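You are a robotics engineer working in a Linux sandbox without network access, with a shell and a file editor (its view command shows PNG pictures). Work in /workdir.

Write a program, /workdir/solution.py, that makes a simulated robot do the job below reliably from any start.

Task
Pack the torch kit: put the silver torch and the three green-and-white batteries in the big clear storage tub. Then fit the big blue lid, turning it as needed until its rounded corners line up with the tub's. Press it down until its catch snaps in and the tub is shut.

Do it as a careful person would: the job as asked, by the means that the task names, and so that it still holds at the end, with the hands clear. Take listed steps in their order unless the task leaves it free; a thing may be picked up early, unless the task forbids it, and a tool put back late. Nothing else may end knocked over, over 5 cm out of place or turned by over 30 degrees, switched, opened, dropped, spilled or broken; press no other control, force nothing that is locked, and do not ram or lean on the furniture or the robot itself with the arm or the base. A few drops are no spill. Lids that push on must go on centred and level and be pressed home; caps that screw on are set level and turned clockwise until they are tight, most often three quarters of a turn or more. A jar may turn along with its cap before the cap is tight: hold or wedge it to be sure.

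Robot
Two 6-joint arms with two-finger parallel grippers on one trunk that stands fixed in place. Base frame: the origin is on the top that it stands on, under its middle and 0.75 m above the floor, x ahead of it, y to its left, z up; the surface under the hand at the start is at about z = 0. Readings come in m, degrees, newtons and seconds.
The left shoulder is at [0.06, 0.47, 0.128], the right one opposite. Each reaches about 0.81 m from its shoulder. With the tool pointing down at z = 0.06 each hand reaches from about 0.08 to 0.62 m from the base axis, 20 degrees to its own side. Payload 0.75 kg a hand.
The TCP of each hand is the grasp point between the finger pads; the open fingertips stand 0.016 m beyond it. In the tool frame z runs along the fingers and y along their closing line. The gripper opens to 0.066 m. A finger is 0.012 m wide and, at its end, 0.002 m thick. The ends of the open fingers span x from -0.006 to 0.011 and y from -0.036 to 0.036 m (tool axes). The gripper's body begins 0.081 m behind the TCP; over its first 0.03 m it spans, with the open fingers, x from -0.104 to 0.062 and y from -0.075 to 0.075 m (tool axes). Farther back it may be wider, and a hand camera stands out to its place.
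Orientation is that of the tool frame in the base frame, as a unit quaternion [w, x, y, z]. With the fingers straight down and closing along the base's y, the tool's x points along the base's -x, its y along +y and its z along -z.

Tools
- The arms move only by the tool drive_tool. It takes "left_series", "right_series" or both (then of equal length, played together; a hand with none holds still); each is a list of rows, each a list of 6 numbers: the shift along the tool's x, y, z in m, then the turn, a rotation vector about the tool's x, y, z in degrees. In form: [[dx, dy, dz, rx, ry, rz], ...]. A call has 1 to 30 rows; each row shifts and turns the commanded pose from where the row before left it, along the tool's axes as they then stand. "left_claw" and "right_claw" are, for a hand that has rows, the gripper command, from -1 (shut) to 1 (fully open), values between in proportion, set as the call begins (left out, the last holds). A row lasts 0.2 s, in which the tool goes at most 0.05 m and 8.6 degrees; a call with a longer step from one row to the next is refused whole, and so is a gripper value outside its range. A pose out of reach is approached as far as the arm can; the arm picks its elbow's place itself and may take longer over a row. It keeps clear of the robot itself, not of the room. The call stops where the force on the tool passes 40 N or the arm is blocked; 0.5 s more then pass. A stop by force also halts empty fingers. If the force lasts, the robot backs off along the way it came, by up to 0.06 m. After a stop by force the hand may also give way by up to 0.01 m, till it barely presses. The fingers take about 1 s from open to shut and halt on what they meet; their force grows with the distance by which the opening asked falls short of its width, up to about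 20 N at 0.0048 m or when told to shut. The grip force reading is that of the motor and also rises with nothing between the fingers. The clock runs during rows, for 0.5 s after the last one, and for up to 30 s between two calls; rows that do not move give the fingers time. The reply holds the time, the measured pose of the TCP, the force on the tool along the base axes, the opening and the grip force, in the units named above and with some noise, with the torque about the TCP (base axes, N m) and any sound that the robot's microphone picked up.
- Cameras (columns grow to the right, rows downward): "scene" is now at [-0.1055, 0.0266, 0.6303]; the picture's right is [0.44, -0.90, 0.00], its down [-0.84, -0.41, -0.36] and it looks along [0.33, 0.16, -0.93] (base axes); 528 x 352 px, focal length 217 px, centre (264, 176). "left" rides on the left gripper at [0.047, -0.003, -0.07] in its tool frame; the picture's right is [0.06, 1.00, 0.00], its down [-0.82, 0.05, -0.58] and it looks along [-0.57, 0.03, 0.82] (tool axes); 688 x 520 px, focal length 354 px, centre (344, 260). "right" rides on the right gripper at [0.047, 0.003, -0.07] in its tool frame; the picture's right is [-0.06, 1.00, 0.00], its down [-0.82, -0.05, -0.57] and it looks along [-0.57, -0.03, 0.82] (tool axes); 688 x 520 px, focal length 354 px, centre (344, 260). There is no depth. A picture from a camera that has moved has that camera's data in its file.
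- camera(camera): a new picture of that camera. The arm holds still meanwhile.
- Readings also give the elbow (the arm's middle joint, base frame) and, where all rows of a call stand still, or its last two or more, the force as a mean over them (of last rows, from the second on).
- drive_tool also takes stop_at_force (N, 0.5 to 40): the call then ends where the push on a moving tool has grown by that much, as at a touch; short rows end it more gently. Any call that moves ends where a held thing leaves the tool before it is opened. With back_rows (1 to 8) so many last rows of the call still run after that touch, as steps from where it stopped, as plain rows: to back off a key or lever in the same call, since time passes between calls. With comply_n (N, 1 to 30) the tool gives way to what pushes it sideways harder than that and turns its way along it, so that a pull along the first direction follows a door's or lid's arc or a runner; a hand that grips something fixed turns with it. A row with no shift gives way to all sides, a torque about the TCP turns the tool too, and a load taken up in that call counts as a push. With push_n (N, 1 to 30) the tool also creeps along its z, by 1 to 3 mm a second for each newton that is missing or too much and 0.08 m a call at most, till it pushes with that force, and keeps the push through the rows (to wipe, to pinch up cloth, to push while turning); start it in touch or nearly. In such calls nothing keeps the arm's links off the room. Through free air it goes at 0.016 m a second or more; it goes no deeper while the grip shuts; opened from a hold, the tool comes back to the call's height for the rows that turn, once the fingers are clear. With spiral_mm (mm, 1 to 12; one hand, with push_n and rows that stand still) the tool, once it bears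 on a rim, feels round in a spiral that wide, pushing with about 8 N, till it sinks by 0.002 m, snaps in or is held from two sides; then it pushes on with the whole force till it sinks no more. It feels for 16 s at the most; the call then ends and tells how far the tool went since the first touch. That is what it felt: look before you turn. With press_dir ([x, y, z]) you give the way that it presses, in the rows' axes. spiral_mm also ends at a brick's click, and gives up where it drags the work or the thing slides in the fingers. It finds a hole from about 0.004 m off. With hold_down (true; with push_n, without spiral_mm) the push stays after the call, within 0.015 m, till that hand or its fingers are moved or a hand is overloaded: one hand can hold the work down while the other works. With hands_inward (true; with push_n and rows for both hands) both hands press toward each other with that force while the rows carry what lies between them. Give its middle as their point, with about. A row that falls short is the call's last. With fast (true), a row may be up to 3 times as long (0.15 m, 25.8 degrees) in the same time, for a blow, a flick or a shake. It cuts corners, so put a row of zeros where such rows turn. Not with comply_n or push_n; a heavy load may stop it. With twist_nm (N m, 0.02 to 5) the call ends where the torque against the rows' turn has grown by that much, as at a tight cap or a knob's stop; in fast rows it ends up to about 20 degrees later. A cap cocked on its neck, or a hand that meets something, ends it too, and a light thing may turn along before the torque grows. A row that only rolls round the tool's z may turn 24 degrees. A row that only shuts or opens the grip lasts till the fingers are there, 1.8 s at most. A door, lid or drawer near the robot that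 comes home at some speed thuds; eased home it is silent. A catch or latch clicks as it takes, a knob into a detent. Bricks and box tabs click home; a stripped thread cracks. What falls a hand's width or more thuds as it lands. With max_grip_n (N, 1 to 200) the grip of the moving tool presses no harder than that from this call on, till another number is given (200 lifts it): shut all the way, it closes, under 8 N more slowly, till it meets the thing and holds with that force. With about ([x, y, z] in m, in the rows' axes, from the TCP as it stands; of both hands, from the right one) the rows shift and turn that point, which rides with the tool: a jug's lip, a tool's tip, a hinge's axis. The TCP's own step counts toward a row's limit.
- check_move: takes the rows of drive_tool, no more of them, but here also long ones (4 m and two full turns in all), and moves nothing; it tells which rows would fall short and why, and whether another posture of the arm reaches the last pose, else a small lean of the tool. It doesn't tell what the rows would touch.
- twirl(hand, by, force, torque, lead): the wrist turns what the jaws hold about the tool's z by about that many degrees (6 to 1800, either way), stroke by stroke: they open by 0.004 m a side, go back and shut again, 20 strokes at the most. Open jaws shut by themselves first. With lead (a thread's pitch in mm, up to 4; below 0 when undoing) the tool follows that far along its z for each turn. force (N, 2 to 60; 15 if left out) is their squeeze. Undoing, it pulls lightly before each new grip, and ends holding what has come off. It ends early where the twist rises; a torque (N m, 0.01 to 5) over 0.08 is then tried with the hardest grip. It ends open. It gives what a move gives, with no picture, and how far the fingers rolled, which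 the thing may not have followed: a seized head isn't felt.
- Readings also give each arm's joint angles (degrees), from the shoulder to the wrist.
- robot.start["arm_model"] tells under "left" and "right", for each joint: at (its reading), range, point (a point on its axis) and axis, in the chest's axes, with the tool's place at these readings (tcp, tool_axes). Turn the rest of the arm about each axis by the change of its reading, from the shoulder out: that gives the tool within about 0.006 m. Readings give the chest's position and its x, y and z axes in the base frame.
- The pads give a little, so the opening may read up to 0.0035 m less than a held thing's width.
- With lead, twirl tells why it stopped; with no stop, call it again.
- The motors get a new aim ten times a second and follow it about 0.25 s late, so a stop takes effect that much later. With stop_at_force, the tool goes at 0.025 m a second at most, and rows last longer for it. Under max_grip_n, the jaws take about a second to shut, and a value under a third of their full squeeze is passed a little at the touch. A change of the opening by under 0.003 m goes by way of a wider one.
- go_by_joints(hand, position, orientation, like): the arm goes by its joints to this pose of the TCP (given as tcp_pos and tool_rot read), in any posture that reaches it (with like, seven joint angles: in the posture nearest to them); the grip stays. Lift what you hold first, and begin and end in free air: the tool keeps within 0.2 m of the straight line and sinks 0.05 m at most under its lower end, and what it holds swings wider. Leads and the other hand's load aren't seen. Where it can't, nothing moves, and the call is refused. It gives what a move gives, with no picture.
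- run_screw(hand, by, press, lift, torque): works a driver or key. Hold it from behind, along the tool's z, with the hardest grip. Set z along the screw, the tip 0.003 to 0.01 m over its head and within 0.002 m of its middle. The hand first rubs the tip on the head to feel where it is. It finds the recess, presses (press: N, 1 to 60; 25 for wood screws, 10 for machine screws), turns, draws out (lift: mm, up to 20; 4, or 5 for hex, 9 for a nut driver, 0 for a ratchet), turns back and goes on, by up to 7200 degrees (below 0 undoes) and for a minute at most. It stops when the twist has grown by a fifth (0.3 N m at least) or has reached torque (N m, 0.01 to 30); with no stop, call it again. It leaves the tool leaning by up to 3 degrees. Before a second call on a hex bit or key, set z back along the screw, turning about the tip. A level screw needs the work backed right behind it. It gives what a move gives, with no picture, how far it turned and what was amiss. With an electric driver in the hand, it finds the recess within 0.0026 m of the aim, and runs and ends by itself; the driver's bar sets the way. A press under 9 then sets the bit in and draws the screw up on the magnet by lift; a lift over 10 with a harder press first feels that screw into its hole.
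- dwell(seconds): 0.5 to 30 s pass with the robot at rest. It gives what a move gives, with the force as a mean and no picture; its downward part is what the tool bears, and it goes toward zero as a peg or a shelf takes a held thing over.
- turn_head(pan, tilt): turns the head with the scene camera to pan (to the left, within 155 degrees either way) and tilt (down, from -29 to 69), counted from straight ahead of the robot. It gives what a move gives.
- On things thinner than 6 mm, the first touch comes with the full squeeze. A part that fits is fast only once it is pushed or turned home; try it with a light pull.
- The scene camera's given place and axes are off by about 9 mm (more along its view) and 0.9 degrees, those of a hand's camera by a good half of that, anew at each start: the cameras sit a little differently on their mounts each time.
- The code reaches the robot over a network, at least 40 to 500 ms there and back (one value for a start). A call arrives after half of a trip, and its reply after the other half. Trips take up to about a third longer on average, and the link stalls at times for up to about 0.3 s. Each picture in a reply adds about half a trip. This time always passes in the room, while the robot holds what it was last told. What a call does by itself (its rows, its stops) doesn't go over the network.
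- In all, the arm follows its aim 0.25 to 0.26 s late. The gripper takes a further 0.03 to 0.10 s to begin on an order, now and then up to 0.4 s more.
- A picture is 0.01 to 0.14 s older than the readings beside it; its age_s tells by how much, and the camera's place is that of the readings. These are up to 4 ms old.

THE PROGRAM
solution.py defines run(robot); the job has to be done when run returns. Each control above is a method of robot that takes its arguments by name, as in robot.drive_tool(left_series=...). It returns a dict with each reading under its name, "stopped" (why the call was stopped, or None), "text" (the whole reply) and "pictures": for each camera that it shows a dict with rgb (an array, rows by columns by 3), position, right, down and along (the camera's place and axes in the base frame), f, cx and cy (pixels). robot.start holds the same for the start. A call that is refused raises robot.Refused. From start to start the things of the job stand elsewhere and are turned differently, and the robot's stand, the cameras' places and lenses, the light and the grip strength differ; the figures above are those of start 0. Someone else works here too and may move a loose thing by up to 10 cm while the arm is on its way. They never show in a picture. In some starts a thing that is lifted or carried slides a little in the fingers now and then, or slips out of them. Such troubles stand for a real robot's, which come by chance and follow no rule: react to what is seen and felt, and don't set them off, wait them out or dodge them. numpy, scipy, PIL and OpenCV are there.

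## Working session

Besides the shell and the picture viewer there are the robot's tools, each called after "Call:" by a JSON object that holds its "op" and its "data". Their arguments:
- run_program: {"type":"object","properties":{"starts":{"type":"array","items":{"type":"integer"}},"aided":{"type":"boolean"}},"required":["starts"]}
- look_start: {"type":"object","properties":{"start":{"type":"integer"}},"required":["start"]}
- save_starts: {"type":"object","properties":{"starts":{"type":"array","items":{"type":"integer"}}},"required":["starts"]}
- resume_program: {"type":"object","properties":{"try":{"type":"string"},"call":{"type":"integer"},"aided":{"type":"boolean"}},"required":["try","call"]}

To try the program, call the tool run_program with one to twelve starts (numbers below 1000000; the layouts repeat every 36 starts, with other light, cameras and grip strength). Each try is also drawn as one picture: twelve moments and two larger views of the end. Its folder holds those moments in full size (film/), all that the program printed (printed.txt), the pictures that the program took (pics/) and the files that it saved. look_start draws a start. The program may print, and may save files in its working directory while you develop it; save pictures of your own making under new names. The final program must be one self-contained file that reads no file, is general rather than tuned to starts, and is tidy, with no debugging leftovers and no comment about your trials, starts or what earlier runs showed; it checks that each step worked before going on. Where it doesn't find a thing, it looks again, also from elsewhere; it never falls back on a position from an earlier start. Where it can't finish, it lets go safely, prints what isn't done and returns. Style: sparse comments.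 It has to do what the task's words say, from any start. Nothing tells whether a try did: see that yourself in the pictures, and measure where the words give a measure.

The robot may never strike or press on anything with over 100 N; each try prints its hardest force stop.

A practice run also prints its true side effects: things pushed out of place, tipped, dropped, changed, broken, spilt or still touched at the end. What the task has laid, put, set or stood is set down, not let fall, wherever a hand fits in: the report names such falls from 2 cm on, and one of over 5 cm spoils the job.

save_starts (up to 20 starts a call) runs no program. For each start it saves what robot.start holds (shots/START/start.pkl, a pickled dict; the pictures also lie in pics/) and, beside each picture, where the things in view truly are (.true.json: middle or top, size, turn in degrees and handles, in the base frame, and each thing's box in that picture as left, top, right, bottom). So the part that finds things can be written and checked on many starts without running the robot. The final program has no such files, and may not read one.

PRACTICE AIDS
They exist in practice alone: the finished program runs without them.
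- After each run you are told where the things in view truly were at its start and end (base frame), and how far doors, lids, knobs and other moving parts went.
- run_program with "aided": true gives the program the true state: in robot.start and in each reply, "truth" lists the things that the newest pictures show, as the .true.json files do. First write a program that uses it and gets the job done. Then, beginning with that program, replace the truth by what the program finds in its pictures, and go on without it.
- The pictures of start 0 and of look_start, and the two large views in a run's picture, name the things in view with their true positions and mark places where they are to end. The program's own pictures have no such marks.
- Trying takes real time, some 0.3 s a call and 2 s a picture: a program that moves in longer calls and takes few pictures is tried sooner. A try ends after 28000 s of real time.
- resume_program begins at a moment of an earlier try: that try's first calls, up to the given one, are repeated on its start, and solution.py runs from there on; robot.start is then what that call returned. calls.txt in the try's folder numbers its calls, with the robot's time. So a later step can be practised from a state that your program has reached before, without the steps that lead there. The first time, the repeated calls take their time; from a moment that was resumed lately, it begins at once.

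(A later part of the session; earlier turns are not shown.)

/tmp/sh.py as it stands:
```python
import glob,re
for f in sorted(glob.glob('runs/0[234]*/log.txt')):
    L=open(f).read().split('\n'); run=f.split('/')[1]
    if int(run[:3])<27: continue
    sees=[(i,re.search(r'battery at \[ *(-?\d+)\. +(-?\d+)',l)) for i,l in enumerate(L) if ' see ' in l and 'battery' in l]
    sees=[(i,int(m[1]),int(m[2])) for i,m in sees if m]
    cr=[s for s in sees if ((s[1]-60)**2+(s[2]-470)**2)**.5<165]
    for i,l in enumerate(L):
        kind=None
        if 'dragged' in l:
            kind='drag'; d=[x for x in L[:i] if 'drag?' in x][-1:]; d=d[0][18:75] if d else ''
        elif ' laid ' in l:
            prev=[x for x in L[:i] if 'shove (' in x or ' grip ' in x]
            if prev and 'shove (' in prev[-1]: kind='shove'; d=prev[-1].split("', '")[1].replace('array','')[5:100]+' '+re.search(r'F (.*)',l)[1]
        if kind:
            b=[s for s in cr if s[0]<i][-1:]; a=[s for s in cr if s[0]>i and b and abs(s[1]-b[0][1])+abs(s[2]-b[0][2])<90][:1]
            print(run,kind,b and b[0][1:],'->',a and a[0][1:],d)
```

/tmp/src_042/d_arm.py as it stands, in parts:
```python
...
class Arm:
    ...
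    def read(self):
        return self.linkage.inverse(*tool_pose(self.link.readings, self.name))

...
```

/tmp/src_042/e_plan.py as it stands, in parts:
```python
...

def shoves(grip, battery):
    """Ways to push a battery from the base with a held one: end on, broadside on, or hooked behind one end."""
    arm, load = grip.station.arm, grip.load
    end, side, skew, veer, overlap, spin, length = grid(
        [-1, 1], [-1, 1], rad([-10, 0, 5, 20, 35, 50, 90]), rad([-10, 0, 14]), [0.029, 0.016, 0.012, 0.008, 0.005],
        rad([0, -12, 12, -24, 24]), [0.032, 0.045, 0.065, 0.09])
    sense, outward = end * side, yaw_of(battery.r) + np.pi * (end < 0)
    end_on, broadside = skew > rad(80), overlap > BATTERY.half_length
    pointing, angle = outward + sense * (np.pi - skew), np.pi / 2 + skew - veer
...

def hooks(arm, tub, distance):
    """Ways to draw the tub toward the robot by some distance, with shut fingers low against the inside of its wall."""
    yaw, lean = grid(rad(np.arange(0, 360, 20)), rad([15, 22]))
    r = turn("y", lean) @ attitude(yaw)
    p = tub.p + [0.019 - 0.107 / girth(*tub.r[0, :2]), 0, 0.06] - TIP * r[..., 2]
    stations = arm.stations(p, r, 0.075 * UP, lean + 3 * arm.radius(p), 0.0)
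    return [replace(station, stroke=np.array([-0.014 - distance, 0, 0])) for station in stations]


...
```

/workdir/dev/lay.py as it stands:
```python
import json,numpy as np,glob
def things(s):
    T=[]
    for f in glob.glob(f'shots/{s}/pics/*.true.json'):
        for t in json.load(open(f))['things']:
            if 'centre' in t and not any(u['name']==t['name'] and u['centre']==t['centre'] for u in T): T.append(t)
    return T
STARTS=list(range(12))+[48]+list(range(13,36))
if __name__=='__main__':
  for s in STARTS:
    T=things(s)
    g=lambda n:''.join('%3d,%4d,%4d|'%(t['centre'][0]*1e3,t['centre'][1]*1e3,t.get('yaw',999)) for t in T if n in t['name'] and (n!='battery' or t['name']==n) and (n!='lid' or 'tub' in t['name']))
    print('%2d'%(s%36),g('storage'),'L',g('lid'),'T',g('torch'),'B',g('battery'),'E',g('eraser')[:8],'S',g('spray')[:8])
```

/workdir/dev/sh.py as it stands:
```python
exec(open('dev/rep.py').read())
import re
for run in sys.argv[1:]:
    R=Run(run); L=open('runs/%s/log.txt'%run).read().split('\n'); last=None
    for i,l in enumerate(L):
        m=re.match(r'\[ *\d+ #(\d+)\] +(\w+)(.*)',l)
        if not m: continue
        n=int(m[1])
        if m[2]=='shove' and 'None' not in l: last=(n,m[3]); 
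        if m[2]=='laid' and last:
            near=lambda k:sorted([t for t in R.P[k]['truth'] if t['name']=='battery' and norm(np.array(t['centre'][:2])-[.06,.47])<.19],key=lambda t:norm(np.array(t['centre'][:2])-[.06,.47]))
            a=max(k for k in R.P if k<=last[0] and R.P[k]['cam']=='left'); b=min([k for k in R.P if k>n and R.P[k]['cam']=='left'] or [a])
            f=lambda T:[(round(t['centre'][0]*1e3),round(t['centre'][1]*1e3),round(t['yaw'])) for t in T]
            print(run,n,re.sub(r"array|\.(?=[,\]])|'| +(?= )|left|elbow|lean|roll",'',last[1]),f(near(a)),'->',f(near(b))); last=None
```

```bash
cd /workdir; python - <<'E'
import re
new=open('src/e_plan.py').read(); old=open('/tmp/src_041/e_plan.py').read()
g=lambda s:s[s.index('def shoves'):s.index('def hooks')]
open('src/e_plan.py','w').write(new.replace(g(new),g(old)))
E
diff /tmp/src_041/e_plan.py src/e_plan.py; sed -n '/^def clutter_in/,/^def /p' src/b_vision.py; cat runs/042_start5/log.txt | head -120; cat /tmp/v.py; ls runs/042_start5 | head -30
```

```text
def clutter_in(picture, wall):
    """Spheres around things that are partly orange. A long streak on the table's plane is something tall."""
    xs, ys = np.arange(-0.1, 0.7, 0.003), np.arange(-0.9, 0.9, 0.003)
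    cells = np.stack(np.meshgrid(xs, ys, indexing="ij"), -1)
    orange, white = (picture.flatten(name, xs, ys, 0.01) > 0.5 for name in ("orange", "white"))
    labels, count = ndimage.label(ndimage.binary_opening(orange))
    clutter = []
    for blob in (labels == label for label in range(1, count + 1)):
        away = norm(cells[blob] - picture.position[:2])
        foot = cells[blob][away < away.min() + 0.05].mean(0)
        if blob.sum() < 25 or foot[0] > wall or abs(foot[1]) > 0.68:
            continue
        if blob.sum() > 300:
            clutter.append(np.array([[*foot, z, 0.045 + 0.02 * (z > 0.15)] for z in (0.03, 0.08, 0.13, 0.18)]))
        else:
            joined = ndimage.binary_dilation(blob | white, iterations=2) & (norm(cells - foot) < 0.05)
            blob = ndimage.binary_propagation(blob, mask=joined) & (blob | white)
            clutter.append(np.array([[*cell, 0.007, 0.004] for cell in [foot, *cells[::3, ::3][blob[::3, ::3]]]]))
    return clutter
[   8 #4] find tub at [238.  66.   0.] err [-2.4  4.2  0. ] yaw -1.3 sc 188.00
[ 158 #45]  tub moved 0.8 tub at [236.  60.  -0.] err [-4.  -1.8 -0. ] yaw -0.4 sc 200.00
[ 162 #49] find lid at [ 236. -230.   -0.] err [-3.6 -2.3 -0. ] yaw 0.2 sc 116.00
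[ 165 #52] bearings tub at [236.  60.  -0.] err [-4.  -1.8 -0. ] yaw -0.4 sc 200.00 wall 0.372 [(14, array([288., 450.])), (4, array([269., 565.])), (16, array([287., 438.]))] resid [0.  0.4 0.5 0.7 0.8 0.8 2.3 0.5 1.4 1.1 0.9 1.2 1.1 1.5 1.8] [(array([ 0.1, -0.9,  0.4, -1.4,  0.2,  3.7]), array([-2.1,  0.9, -3. ])), (array([-0.7, -0.2,  0.2,  1.1,  2.1, -0.6]), array([-0.3, -2.7,  5.9]))]
[ 165 #53] kit ['torch at [256. 292.  18.] err [6. 8. 0.] yaw -2.2 sc 0.74', 'battery at [141. 336.   7.] err [-3.9 -0.8  0. ] yaw 0.1 sc 0.70', 'battery at [ 94. 373.   7.] err [-2.2 -0.5  0. ] yaw -3.8 sc 0.61', 'battery at [159. 450.   7.] err [-0.9  0.7  0. ] yaw 0.9 sc 0.48']
[ 176 #56]  see l torch at [252. 282.  18.] err [ 2. -2.  0.] yaw -2.2 sc 0.80 el 58
[ 176 #56]  grip left elbow 119 c0.2 lean 14 roll 0 w 0.0294 0.054 place left elbow 64 c0.7 lean 14 roll 3 [246.5  42.9  21.9]
[ 188 #63]  agreement 0.67
[ 208 #74]  took w 0.0269 from-plan [ 0.4 -0.8  3.4] torch at [260. 291.  70.] err [-1.6 -2.   3.2] yaw -2.1 sc 0.80
[ 212 #76]  swung 0.0 z 287 [(array([17.3,  2.6, -7.1]), 1)]
[ 219 #79]  swung 0.0 z 296 [(array([11.1,  1.8, -4.1]), 4)]
[ 242 #89]  laid pos-plan [ 1.7 -2.   4.5] lean 15 F [-2.9, 5.1, 2.1]
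[ 258 #94]  see l battery at [ 94. 376.   7.] err [-1.9  1.9  0. ] yaw 0.8 sc 0.77 el 55
[ 267 #99]  grip left elbow 124 c3.2 lean 29 roll 8 w 0.014 0.036 place left elbow 78 c1.4 lean 17 roll 11 [272.8  82.4  34.7]
[ 267 #100]  drag? ('left elbow 117 c2.7 lean 42 roll 0', 0.032)
[ 284 #104]  shove ('left elbow 119 c0.8 lean 21 roll 0', 'left elbow 124 c1.8 lean 24 roll 12', array([ 65., 329.,  19.]), array([ 64., -10.,   0.]))
[ 288 #107]  see l battery at [143. 338.   7.] err [-1.6  0.7  0. ] yaw 2.3 sc 0.81 el 62
[ 299 #111]  see l battery at [ 93. 375.   7.] err [-2.6  1.1  0. ] yaw 0.5 sc 0.76 el 56
[ 313 #115]  shove ('left elbow 124 c0.1 lean 14 roll 0', 'left elbow 126 c2.5 lean 27 roll 24', array([ 59., 333.,  21.]), array([ 59., -27.,   0.]))
[ 319 #121]  see l battery at [142. 337.   7.] err [-3.4  0.1  0. ] yaw 2.8 sc 0.79 el 55
[ 339 #130]  took w 0.0127 from-plan [1.1 0.5 2. ] battery at [145. 326.  58.] err [-2.3  1.6  1.5] yaw -0.7 sc 0.81
[ 353 #137]  laid pos-plan [-0.3  0.6 -0.5] lean 27 F [4.4, 2.6, 11.7]
[ 385 #150]  see l battery at [122. 373.   7.] err [-2.7  0.8  0. ] yaw -0.8 sc 0.78 el 57
[ 392 #155]  grip left elbow 125 c1.3 lean 21 roll 0 w 0.014 0.032 place left elbow 67 c1.4 lean 9 roll 1 [266.6  99.   30.4]
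[ 392 #157]  grip left elbow 125 c1.3 lean 21 roll 0 w 0.014 0.032 place left elbow 64 c1.2 lean 12 roll 10 [273.2  93.9  32.1]
[ 411 #164]  see l battery at [123. 374.   7.] err [-2.3  1.6  0. ] yaw -0.9 sc 0.75 el 79
[ 433 #175]  took w 0.0128 from-plan [ 2.1  2.9 -0.4] battery at [130. 361.  57.] err [-4.1  4.7  6.6] yaw -1.0 sc 0.78
[ 444 #179]  tub moved 7.3 tub at [235.  53.   0.] err [-3.4 -2.9  0. ] yaw 0.5 sc 205.00
[ 471 #189]  laid pos-plan [ 1.4 -2.4 -2.3] lean 15 F [-5.1, 19.3, 17.8]
[ 487 #194]  see l battery at [159. 450.   7.] err [-0.7  1.3  0. ] yaw -2.5 sc 0.65 el 56
[ 491 #196]  grip left elbow 124 c6.4 lean 31 roll 24 w 0.014 0.036 place left elbow 86 c1.0 lean 19 roll 12 [287.2  75.1  30.5]
[ 491 #197]  drag? ('left elbow 124 c6.4 lean 31 roll 24', 0.036)
[ 504 #199]  shove ('left elbow 115 c0.4 lean 21 roll 0', 'left elbow 125 c6.0 lean 24 roll 12', array([172., 395.,  19.]), array([29., 34.,  0.]))
[ 509 #202]  see l battery at [237. 298.   7.] err [-2.5 -0.8  0. ] yaw 2.0 sc 0.78 el 84
[ 516 #205]  see l battery at [160. 448.   7.] err [-0.4 -0.6  0. ] yaw -0.1 sc 0.63 el 69
[ 531 #207]  shove ('left elbow 114 c0.5 lean 21 roll 0', 'left elbow 125 c5.1 lean 24 roll 12', array([175., 393.,  19.]), array([28., 35.,  0.]))
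[ 546 #214]  see l battery at [237. 299.   7.] err [-1.9  0.5  0. ] yaw 1.5 sc 0.77 el 48
[ 570 #227]  took w 0.0128 from-plan [-2.   2.2  3.8] battery at [223. 287.  62.] err [-0.9  0.3  3.9] yaw -0.6 sc 0.78
[ 600 #236]  laid pos-plan [0.7 0.1 1.6] lean 24 F [-2.0, 2.4, -1.7]
[ 633 #248]  see l battery at [157. 451.   7.] err [-1.3 -0.4  0. ] yaw -2.6 sc 0.62 el 55
[ 637 #252]  grip left elbow 120 c9.0 lean 36 roll 24 w 0.014 0.036 place left elbow 66 c2.1 lean 10 roll 0 [197.3  39.   40.2]
[ 637 #255]  drag? ('left elbow 120 c9.0 lean 36 roll 24', 0.036)
[ 653 #257]  shove ('left elbow 123 c0.3 lean 21 roll 0', 'left elbow 126 c6.5 lean 21 roll 0', array([171., 396.,  17.]), array([29., 34.,  0.]))
[ 657 #260]  see l battery at [212. 303.   7.] err [-3.   1.2  0. ] yaw -8.2 sc 0.72 el 67
[ 665 #263]  see l battery at [156. 451.   7.] err [-1.5  0.2  0. ] yaw -2.0 sc 0.62 el 73
[ 685 #265]  shove ('left elbow 125 c0.5 lean 35 roll 0', 'left elbow 119 c5.5 lean 35 roll 0', array([173., 395.,  17.]), array([29., 34.,  0.]))
[ 694 #271]  see l battery at [213. 303.   7.] err [-1.6  0.6  0. ] yaw -0.7 sc 0.70 el 66
[ 715 #281]  took w 0.0128 from-plan [ 0.5 -1.7 -0.3] battery at [182. 284.  56.] err [-2.5 -0.4 -0.6] yaw 0.1 sc 0.72
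[ 738 #291]  laid pos-plan [-0.3  0.4 -0.2] lean 34 F [4.2, -3.0, 9.0]
[ 782 #305]  see l battery at [150. 460.   7.] err [-1.6 -0.2  0. ] yaw -1.2 sc 0.60 el 67
[ 782 #305]  drag? None
[ 782 #305]  shove None
[ 801 #308]  see l battery at [229. 303.   7.] err [-2.2 -1.1  0. ] yaw 0.8 sc 0.77 el 72
[ 801 #308]  grip left elbow 123 c0.1 lean 0 roll 0 w 0.014 0.032 place left elbow 125 c0.1 lean 0 roll 0 [216.9 303.7  16. ]
[ 811 #314]  see l battery at [229. 303.   7.] err [-2.3 -1.1  0. ] yaw 1.3 sc 0.78 el 72
[ 834 #326]  took w 0.0128 from-plan [ 0.1 -1.1  1.9] battery at [229. 302.  58.] err [-2.3 -2.   2. ] yaw 0.6 sc 0.77
[ 850 #334]  laid pos-plan [-0.8  1.   1.6] lean 0 F [-1.2, 0.2, 2.5]
[ 859 #339]  see l battery at [151. 460.   7.] err [-1.2  0.1  0. ] yaw -1.0 sc 0.55 el 74
[ 859 #339]  drag? None
[ 859 #339]  shove None
[ 859 #339] Setback: no way to move the battery
[ 859 #339] recover
[ 878 #344]  see l battery at [151. 459.   7.] err [-0.7 -0.5  0. ] yaw 0.9 sc 0.53 el 75
[ 878 #344]  drag? None
[ 878 #344]  shove None
[ 878 #344] Setback: no way to move the battery
[ 878 #344] recover
[ 897 #348]  see l battery at [151. 460.   7.] err [-0.9  0.1  0. ] yaw -0.5 sc 0.53 el 73
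[ 897 #348]  drag? None
[ 897 #348]  shove None
[ 897 #348] Setback: no way to move the battery
[ 897 #348] recover
[ 916 #353]  see l battery at [151. 460.   7.] err [-1.4  0.2  0. ] yaw -1.1 sc 0.54 el 71
[ 916 #353]  drag? None
[ 916 #353]  shove None
[ 916 #353] Setback: no way to move the battery
[ 916 #353] recover
[ 936 #359]  see l battery at [151. 460.   7.] err [-0.7  0.5  0. ] yaw -0.6 sc 0.53 el 71
[ 936 #359]  drag? None
[ 936 #359]  shove None
[ 952 #362]  see l battery at [216. 306.   7.] err [-2.1 -0.2  0. ] yaw 1.3 sc 0.80 el 81
[ 952 #362]  grip left elbow 125 c0.0 lean 0 roll 0 w 0.014 0.032 place left elbow 124 c0.1 lean 0 roll 0 [225.9 308.6  16.1]
[ 961 #368]  see l battery at [216. 306.   7.] err [-1.5 -0.   0. ] yaw 0.9 sc 0.78 el 72
[ 985 #380]  took w 0.0129 from-plan [ 0.8 -1.9  3.6] battery at [217. 304.  61.] err [-2.7 -2.3  3.2] yaw 1.0 sc 0.80
[ 990 #384]  tub moved 5.1 tub at [232.  56.   0.] err [-4.  -2.2  0. ] yaw -0.4 sc 181.00
[1006 #393]  laid pos-plan [ 1.1 -0.7  3.4] lean 0 F [-4.4, 5.8, 0.3]
[1016 #398]  see l battery at [151. 460.   7.] err [-1.   0.2 -0. ] yaw -0.4 sc 0.55 el 73
[1016 #398]  drag? None
[1016 #398]  shove None
[1016 #398] Setback: no way to move the battery
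[1016 #398] recover
[1033 #403]  see l battery at [151. 460.   7.] err [-1.2  0.4  0. ] yaw -0.5 sc 0.52 el 78
[1033 #403]  drag? None
[1033 #403]  shove None
[1033 #403] Setback: no way to move the battery
[1033 #403] recover
[1049 #407]  see l battery at [151. 460.   7.] err [-0.6 -0.5  0. ] yaw 1.2 sc 0.52 el 80
[1049 #407]  drag? None
[1049 #407]  shove None
[1049 #407] Setback: no way to move the battery
[1049 #407] recover
[1065 #411]  see l battery at [151. 460.   7.] err [-0.7 -0.   0. ] yaw 0.4 sc 0.53 el 82
[1065 #411]  drag? None
[1065 #411]  shove None
[1065 #411] Setback: no way to move the battery
[1065 #411] recover
[1082 #416]  see l battery at [229. 307.   7.] err [-2.6 -1.5  0. ] yaw 1.3 sc 0.81 el 69
[1082 #416]  grip left elbow 129 c0.1 lean 7 roll 0 w 0.014 0.032 place left elbow 77 c0.9 lean 17 roll 16 [287.6  83.8  22.5]
[1091 #422]  see l battery at [229. 307.   7.] err [-2.5 -1.   0. ] yaw 0.9 sc 0.79 el 65
[1114 #434]  took w 0.0128 from-plan [-0.   0.3  3.5] battery at [225. 315.  60.] err [-3.  -0.2  3.3] yaw 1.0 sc 0.81
[1144 #446]  laid pos-plan [ 1.3 -0.7  3.6] lean 18 F [-0.4, -0.4, 4.7]
[1160 #452]  see l battery at [151. 460.   7.] err [-1.   0.4  0. ] yaw -1.1 sc 0.57 el 59
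[1160 #452]  drag? None
[1160 #452]  shove None
[1160 #452] Setback: no way to move the battery
[1160 #452] recover
[1174 #458]  see l battery at [150. 461.   7.] err [-1.9  1.3  0. ] yaw -3.0 sc 0.58 el 52
[1174 #458]  drag? None
[1174 #458]  shove None
[1174 #458] Setback: no way to move the battery
import sys
exec(open('dev/rep.py').read())
R=Run(sys.argv[1]); 0
show([R.P[int(n)]['data']['rgb'] for n in sys.argv[2:]],cols=min(3,len(sys.argv)-2),sc=0.6)
for n in sys.argv[2:]: print(n,[(t['name'],t['centre'],t['yaw'],t['tilt']) for t in R.P[int(n)]['truth'] or [] if t['name'] in('torch','clear storage tub','blue tub lid')])
calls.txt
ckpt.pkl
dbg.pkl
film
film.png
log.txt
pics
printed.txt
solution.py
```

```bash
cd /workdir; python dev/lay.py; python /tmp/sh.py 2>&1 | tail -70
```

```text
 0 247,  41, -93| L 173,-270, -90| T 141, 281,  89| B  58, 320,-109|225, 232, 167|156, 462, 139| E 223, 400 S 294, 570
 1 191,  70, -90| L 191,-220, -90| T 231, 256, -16| B  47, 389,   8|309, 468, -41|184, 393,  54| E 241, 450 S 
 2 290,  69, -90| L 290,-221, -90| T 250, 295,-103| B 167, 317,-136|370, 333,-126|196, 455,-127|345,-588, -90|396,-598, -89|369,-635, -93| E 340, 449 S 294, 570
 3 290,-117, -90| L 290,-407, -90| T 239, 113,  95| B 168,  61,-150|295, 214, -78|252, 302,  87| E 340, 263 S 
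 4 184,  20, -90| L 184,-270, -90| T 174, 220, -90| B  74, 186,-155|253, 333, -20| -1, 387, 116| E 234, 400 S 294, 570
 5 240,  62, -90| L  T 250, 284,  63| B  96, 374,  59|145, 337, -82|160, 449,  52|295,-588, -90|319,-635, -93|346,-598, -89| E 290, 442 S 244, 570
 6 290, -80, -90| L 290,-370, -90| T 231, 139,  47| B 108, 202, -67|271, 286, 160|170, 259, -30| E 340, 300 S 325, 570
 7 290, 141, -90| L 290,-149, -90| T 317, 338, 178| B 169, 376,-152|296, 456,-167|172, 544,  29| E  S 294, 620
 8 209,  23, -88| L  T 101, 228,  -2| B  41, 334, -16|318, 194, -35|237, 409, 114|295,-638, -90|319,-685, -93|346,-648, -89| E 290, 396 S 242, 518
 9 207,   8, 176| L 188,-270, -90| T 202, 192, -10| B  51, 336, -51|290, 338,-108|172, 355,-168|345,-588, -90|396,-598, -89|369,-635, -93| E 238, 400 S 294, 570
10 290,-116, -90| L 290,-406, -90| T 246,  54, 171| B 293, 260,-135|216, 132,-160|380, 178,  47| E 340, 264 S 
11 223, 107, 180| L 290,-232, -90| T 190, 288, -15| B 140, 388,  37|341, 261,  -6|264, 434, -53| E 340, 438 S 
12 229,  50,   3| L  T 143, 242, -12| B  69, 345, -12|139, 343, -99|232, 360,   6|295,-638, -90|319,-685, -93|346,-648, -89| E 290, 449 S 238, 512
13 185,  20, -90| L 185,-270, -90| T 173, 197,  13| B  41, 272,  18|153, 427,  67|282, 308,-100| E 235, 400 S 294, 570
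14 290, -57, -90| L 290,-347, -90| T 255, 118,   6| B 122, 157, -40|182, 262, 118|216, 337,  59| E 340, 323 S 294, 620
15 256, -30, -90| L 256,-320, -90| T 305, 153, 170| B 180, 214, -66|350, 277, 110|127, 258,-127| E 306, 350 S 294, 520
16 290, -63, -90| L 290,-353, -90| T 280, 137, -90| B 162, 295, 122|379, 180, -62|281, 347, 114| E 340, 317 S 294, 520
17 208,  30,  81| L 290,-264, -90| T 307, 222,  -7| B 186, 279,  40|366, 315, -91|239, 478,  97|345,-638, -90|396,-648, -89|369,-685, -93| E 340, 406 S 294, 520
18 290,  99, -90| L 290,-191, -90| T 249, 258,   2| B 127, 279,  59|221, 326, 126|160, 411, 169| E 340, 479 S 294, 570
19 229, -83,-178| L 290,-371, -90| T 206,  94,-173| B 296, 255, -82|374, 204, -56|133, 203,  23| E 340, 299 S 
20 244, -58, -99| L 290,-377, -90| T 336, 163,-160| B 133, 161,-117|274, 333,-113|267, 390,-176| E 340, 293 S 294, 570
21 290, -56, -90| L 290,-346, -90| T 323, 157,-130| B 111, 188,   7|243, 360, 100|219, 421, -25|345,-588, -90|396,-598, -89|369,-635, -93| E 340, 324 S 294, 570
22 266, -79, -89| L 290,-345, -90| T 184, 116, 159| B 217, 237,  39|378, 272, 173|240, 385,  -7| E 340, 325 S 294, 570
23 211, -48, -98| L 290,-327, -90| T 250, 205,   2| B 193, 148,   9|371, 278,  -2|276, 310,-152|345,-588, -90|396,-598, -89|369,-635, -93| E 340, 343 S 325, 570
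24 290,  32, -90| L 290,-258, -90| T 280, 232, -90| B 263, 441,-115|201, 248, -60|159, 415, 160| E  S 
25 282,  68, -95| L 290,-203, -90| T 312, 293,  -8| B 186, 500, -20|300, 380, 145|147, 410,  29| E  S 
26 230,  20, -90| L 230,-270, -90| T 220, 220, -90| B 156, 185,  93|346, 382,-120|226, 401,-173|345,-588, -90|396,-598, -89|369,-635, -93| E 280, 400 S 294, 570
27 290, -70, -90| L 290,-360, -90| T 312, 150,  70| B 198,  97, -88|266, 355,  45|221, 239, -72| E 340, 310 S 294, 520
28 290, -45, -90| L 290,-335, -90| T 151, 146, 171| B 274, 370,-141|381, 244,  40|312, 425,  21|345,-588, -90|396,-598, -89|369,-635, -93| E 340, 335 S 294, 570
29 302, -59,  91| L 290,-328, -90| T 314, 108,   1| B 216, 236, 118|343, 215, 156|132, 210, 130| E 340, 342 S 
30 266,  62,  88| L 247,-270, -90| T 149, 225,   2| B 210, 445, 176|329, 297, -66|106, 358,  18|345,-588, -90|396,-598, -89|369,-635, -93| E 297, 400 S 294, 570
31 290, -65, -90| L 290,-355, -90| T 280, 135, -90| B 373, 257,  19|347, 155,-156|375, 320,  82| E 340, 315 S 294, 520
32 290,-101, -90| L 290,-391, -90| T 327,  94,-178| B 379, 169, 152|218, 163,  39|169, 310,-139| E 340, 279 S 
33 290,-139, -90| L 290,-429, -90| T 205,  44,  16| B 123, 229, -84|343, 156, 160|158, 158, 138| E 340, 241 S 
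34 290,-163, -90| L 290,-453, -90| T 280,  37, -90| B 148, 127, -88|350, 121,  97|120, 245,  46| E 340, 217 S 294, 520
35 203,  20, -90| L 203,-270, -90| T 279, 219,  23| B 125, 225,  78|154, 421,  37| 81, 384, -94| E 253, 400 S 244, 570
028_start11 shove (147, 386) -> (100, 347) elbow 124 c1.8 lean 19 roll 18', ([201., 385.,  20.]), ([-42., -50.,   0.])) [4.3, 0.1, 2.1]
028_start11 shove (103, 347) -> (69, 325) elbow 123 c1.1 lean 22 roll 18', ([158., 343.,  20.]), ([-38., -25.,   0.])) [-2.4, 1.8, 0.0]
028_start13 shove (156, 426) -> (133, 372) elbow 124 c3.3 lean 21 roll 0', ([204., 449.,  17.]), ([-14., -84.,   0.])) [0.5, -2.7, -0.4]
028_start13 shove (135, 374) -> (158, 368) elbow 127 c0.6 lean 14 roll 0', ([ 99., 331.,  17.]), ([ 44., -11.,   0.])) [1.8, 1.0, -0.2]
028_start25 shove (149, 410) -> (137, 375) elbow 123 c2.7 lean 27 roll 18', ([202., 427.,  20.]), ([ -9., -64.,   0.])) [0.6, -2.5, 0.6]
028_start25 shove (136, 375) -> (117, 365) elbow 127 c0.7 lean 7 roll 0', ([186., 354.,  17.]), ([-34., -30.,   0.])) [-1.6, 2.6, 0.4]
028_start35 shove (155, 420) -> (149, 384) elbow 123 c2.4 lean 27 roll 18', ([200., 447.,  20.]), ([  2., -65.,   0.])) [-6.6, 3.5, 8.1]
028_start35 shove (148, 385) -> (133, 366) elbow 122 c0.5 lean 14 roll 0', ([204., 378.,  17.]), ([-19., -41.,   0.])) [-1.5, -0.8, 0.6]
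028_start4 shove (-4, 389) -> (-41, 398) elbow 117 c3.1 lean 35 roll 0', ([ 22., 333.,  17.]), ([-105.,   -9.,    0.])) [1.5, 0.3, 1.0]
028_start4 shove (-43, 396) -> (-45, 397) elbow 125 c1.0 lean 7 roll 0', ([-92., 370.,  17.]), ([ 77., -72.,   0.])) [-0.3, 0.3, 0.1]
028_start5 shove (143, 341) -> (115, 372) elbow 126 c2.8 lean 22 roll 18', ([ 58., 327.,  20.]), ([ 59., -27.,   0.])) [-2.1, 0.6, 3.4]
028_start5 shove (143, 337) -> (137, 388) elbow 128 c0.8 lean 7 roll 0', ([110., 316.,  17.]), ([82., 21.,  0.])) [0.2, -1.1, 0.4]
029_start30 shove (115, 356) -> (152, 369) elbow 124 c0.4 lean 14 roll 0', ([ 86., 313.,  17.]), ([43., 13.,  0.])) [-2.3, 0.2, -1.2]
033_start0 drag (160, 465) -> (184, 479)  ('left elbow 120 c7.6 lean 35 roll 8', 0.032)
033_start1 shove (45, 390) -> (69, 395) elbow 127 c10.8 lean 18 roll 12', ([  9., 343.,  19.]), ([32., -4.,  0.])) [2.0, 2.6, 2.6]
033_start1 shove (45, 390) -> (69, 395) elbow 127 c10.8 lean 18 roll 12', ([  9., 343.,  19.]), ([32., -4.,  0.])) [-1.5, -0.5, 9.0]
033_start35 shove (84, 384) -> (114, 394) elbow 128 c2.7 lean 14 roll 0', ([ 67., 330.,  17.]), ([65.,  1.,  0.])) [1.5, 1.0, -3.3]
033_start35 shove (84, 384) -> (114, 394) elbow 128 c2.7 lean 14 roll 0', ([ 67., 330.,  17.]), ([65.,  1.,  0.])) [3.1, -2.3, 6.9]
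033_start35 shove (112, 395) -> (81, 386) elbow 127 c4.6 lean 14 roll 0', ([159., 355.,  17.]), ([-57., -31.,   0.])) [2.2, -7.1, -2.6]
033_start35 shove (112, 395) -> (81, 386) elbow 127 c4.6 lean 14 roll 0', ([159., 355.,  17.]), ([-57., -31.,   0.])) [3.0, -1.0, 2.4]
033_start35 drag (80, 387) -> (85, 392)  ('left elbow 118 c7.5 lean 42 roll 8', 0.032)
033_start35 shove (157, 421) -> (152, 384) elbow 123 c2.5 lean 24 roll 12', ([203., 449.,  19.]), ([  1., -65.,   0.])) [2.9, -0.7, 0.8]
033_start35 shove (157, 421) -> (152, 384) elbow 123 c2.5 lean 24 roll 12', ([203., 449.,  19.]), ([  1., -65.,   0.])) [-0.7, 8.7, 6.8]
033_start35 shove (85, 391) -> (109, 400) elbow 129 c4.8 lean 14 roll 0', ([ 69., 333.,  17.]), ([65.,  1.,  0.])) [1.1, 2.3, 0.8]
033_start35 shove (85, 391) -> (109, 400) elbow 129 c4.8 lean 14 roll 0', ([ 69., 333.,  17.]), ([65.,  1.,  0.])) [0.5, -2.8, 0.3]
033_start35 shove (109, 399) -> (82, 390) elbow 127 c3.6 lean 14 roll 0', ([158., 360.,  17.]), ([-52., -40.,   0.])) [4.9, -4.9, 0.9]
033_start35 shove (109, 399) -> (82, 390) elbow 127 c3.6 lean 14 roll 0', ([158., 360.,  17.]), ([-52., -40.,   0.])) [-0.8, -0.4, -1.8]
033_start35 shove (82, 392) -> (111, 400) elbow 126 c4.7 lean 21 roll 0', ([ 64., 337.,  17.]), ([65., -1.,  0.])) [-1.4, 1.5, 3.8]
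033_start35 shove (82, 392) -> (111, 400) elbow 126 c4.7 lean 21 roll 0', ([ 64., 337.,  17.]), ([65., -1.,  0.])) [-2.1, 5.8, 3.6]
033_start35 shove (109, 400) -> (93, 392) elbow 123 c3.4 lean 21 roll 0', ([163., 365.,  17.]), ([-47., -44.,   0.])) [-0.3, -1.8, 1.5]
033_start35 shove (109, 400) -> (93, 392) elbow 123 c3.4 lean 21 roll 0', ([163., 365.,  17.]), ([-47., -44.,   0.])) [-2.7, 4.1, 5.1]
033_start35 drag (93, 392) -> (104, 361)  ('left elbow 119 c6.6 lean 41 roll 24', 0.032)
033_start5 shove (144, 337) -> (110, 373) elbow 126 c2.5 lean 27 roll 24', ([ 63., 333.,  21.]), ([ 61., -22.,   0.])) [-0.8, 0.3, -2.4]
033_start5 shove (144, 337) -> (110, 373) elbow 126 c2.5 lean 27 roll 24', ([ 63., 333.,  21.]), ([ 61., -22.,   0.])) [-3.0, 5.3, 1.8]
033_start5 drag (159, 449) -> (167, 445)  ('left elbow 123 c6.5 lean 31 roll 24', 0.036)
033_start5 shove (142, 341) -> (72, 359) elbow 129 c1.0 lean 7 roll 0', ([142., 329.,  17.]), ([-43., -12.,   0.])) [-3.8, 5.2, -1.9]
033_start5 shove (142, 341) -> (72, 359) elbow 129 c1.0 lean 7 roll 0', ([142., 329.,  17.]), ([-43., -12.,   0.])) [0.3, -1.4, 1.3]
033_start5 shove (142, 340) -> (141, 341) elbow 126 c3.2 lean 18 roll 12', ([183., 390.,  19.]), ([41., 50.,  0.])) [-2.2, -1.3, 6.5]
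033_start5 shove (142, 340) -> (141, 341) elbow 126 c3.2 lean 18 roll 12', ([183., 390.,  19.]), ([41., 50.,  0.])) [1.5, -1.2, 4.0]
033_start5 shove (140, 341) -> (140, 343) elbow 125 c1.8 lean 18 roll 12', ([202., 426.,  19.]), ([14., 29.,  0.])) [1.7, 0.1, 3.2]
033_start5 shove (140, 341) -> (140, 343) elbow 125 c1.8 lean 18 roll 12', ([202., 426.,  19.]), ([14., 29.,  0.])) [0.0, -5.9, 10.6]
033_start5 shove (140, 343) -> (144, 344) elbow 125 c3.6 lean 27 roll 24', ([213., 448.,  21.]), ([14., 29.,  0.])) [4.5, -6.6, 4.3]
033_start5 shove (140, 343) -> (144, 344) elbow 125 c3.6 lean 27 roll 24', ([213., 448.,  21.]), ([14., 29.,  0.])) [0.1, -2.4, 5.7]
034_start1 shove (44, 390) -> (4, 384) elbow 124 c7.7 lean 30 roll 12', ([ 92., 356.,  19.]), ([-60., -25.,   0.])) [-1.7, 0.9, 4.8]
034_start1 drag (4, 385) -> (-14, 359)  ('left elbow 119 c6.9 lean 38 roll 16', 0.036)
034_start35 drag (85, 385) -> (90, 353)  ('left elbow 117 c5.3 lean 42 roll 8', 0.032)
034_start35 shove (158, 421) -> (150, 385) elbow 123 c2.9 lean 31 roll 24', ([203., 446.,  21.]), ([  2., -65.,   0.])) [-1.5, 3.1, 3.2]
034_start5 drag (159, 449) -> (159, 450) ('left elbow 123 c6.3 lean 31 roll 24', 0.036)
034_start5 drag (158, 449) -> (151, 454)  ('left elbow 123 c6.5 lean 31 roll 24', 0.036)
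041_start35 drag (84, 384) -> (77, 397)  ('left elbow 120 c5.1 lean 38 roll 16', 0.032)
041_start35 shove (159, 422) -> (150, 386) elbow 123 c2.1 lean 24 roll 12', ([205., 448.,  19.]), ([  1., -65.,   0.])) [5.5, -1.6, 5.2]
041_start35 drag (75, 396) -> (78, 396)  ('left elbow 110 c13.1 lean 59 roll 24', 0.032)
041_start35 drag (76, 396) -> (78, 396)  ('left elbow 110 c13.2 lean 59 roll 24', 0.032)
041_start35 drag (77, 397) -> (78, 396)  ('left elbow 110 c13.5 lean 59 roll 24', 0.032)
041_start35 drag (76, 396) -> (78, 397)  ('left elbow 110 c13.2 lean 59 roll 24', 0.032)
042_start1 shove (45, 390) -> (-42, 388) elbow 124 c5.2 lean 30 roll 12', ([ 81., 348.,  19.]), ([-89., -13.,   0.])) [0.1, 0.5, 5.5]
042_start1 shove (-42, 388) -> [] elbow 121 c0.5 lean 27 roll 0', ([ -9., 344.,  17.]), ([-64.,  12.,   0.])) [-3.5, -3.5, 2.6]
042_start13 shove (157, 427) -> [] elbow 120 c1.8 lean 27 roll 0', ([206., 449.,  17.]), ([-36., -82.,   0.])) [-2.3, -0.6, 7.3]
042_start25 shove (153, 410) -> (148, 375) elbow 123 c1.2 lean 24 roll 12', ([201., 438.,  19.]), ([  9., -64.,   0.])) [-1.3, 1.6, 5.6]
042_start35 shove (158, 422) -> (151, 384) elbow 123 c2.5 lean 24 roll 12', ([204., 449.,  19.]), ([  1., -65.,   0.])) [4.7, -4.5, 9.1]
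042_start35 shove (83, 384) -> (82, 385) elbow 124 c3.7 lean 27 roll 0', ([ 57., 345.,  17.]), ([90., -7.,  0.])) [9.6, 4.3, -9.9]
042_start35 shove (83, 384) -> (83, 385) elbow 117 c2.9 lean 42 roll 0', ([ 57., 342.,  16.]), ([90., -7.,  0.])) [6.7, 1.0, -12.8]
042_start35 shove (83, 384) -> (83, 385) elbow 120 c3.0 lean 35 roll 0', ([ 57., 343.,  17.]), ([90.,  7.,  0.])) [13.1, -9.4, -13.3]
042_start35 drag (82, 384) -> (86, 348)  ('left elbow 121 c5.6 lean 38 roll 16', 0.032)
042_start4 shove (-4, 386) -> (-25, 388) elbow 117 c1.5 lean 35 roll 0', ([ 23., 334.,  17.]), ([-45.,  -4.,   0.])) [-2.8, -4.4, 6.9]
042_start5 shove (142, 337) -> (122, 373) elbow 126 c2.5 lean 27 roll 24', ([ 59., 333.,  21.]), ([ 59., -27.,   0.])) [4.4, 2.6, 11.7]
042_start5 shove (160, 448) -> (157, 451) elbow 125 c5.1 lean 24 roll 12', ([175., 393.,  19.]), ([28., 35.,  0.])) [-2.0, 2.4, -1.7]
042_start5 shove (156, 451) -> (150, 460) elbow 119 c5.5 lean 35 roll 0', ([173., 395.,  17.]), ([29., 34.,  0.])) [4.2, -3.0, 9.0]
```

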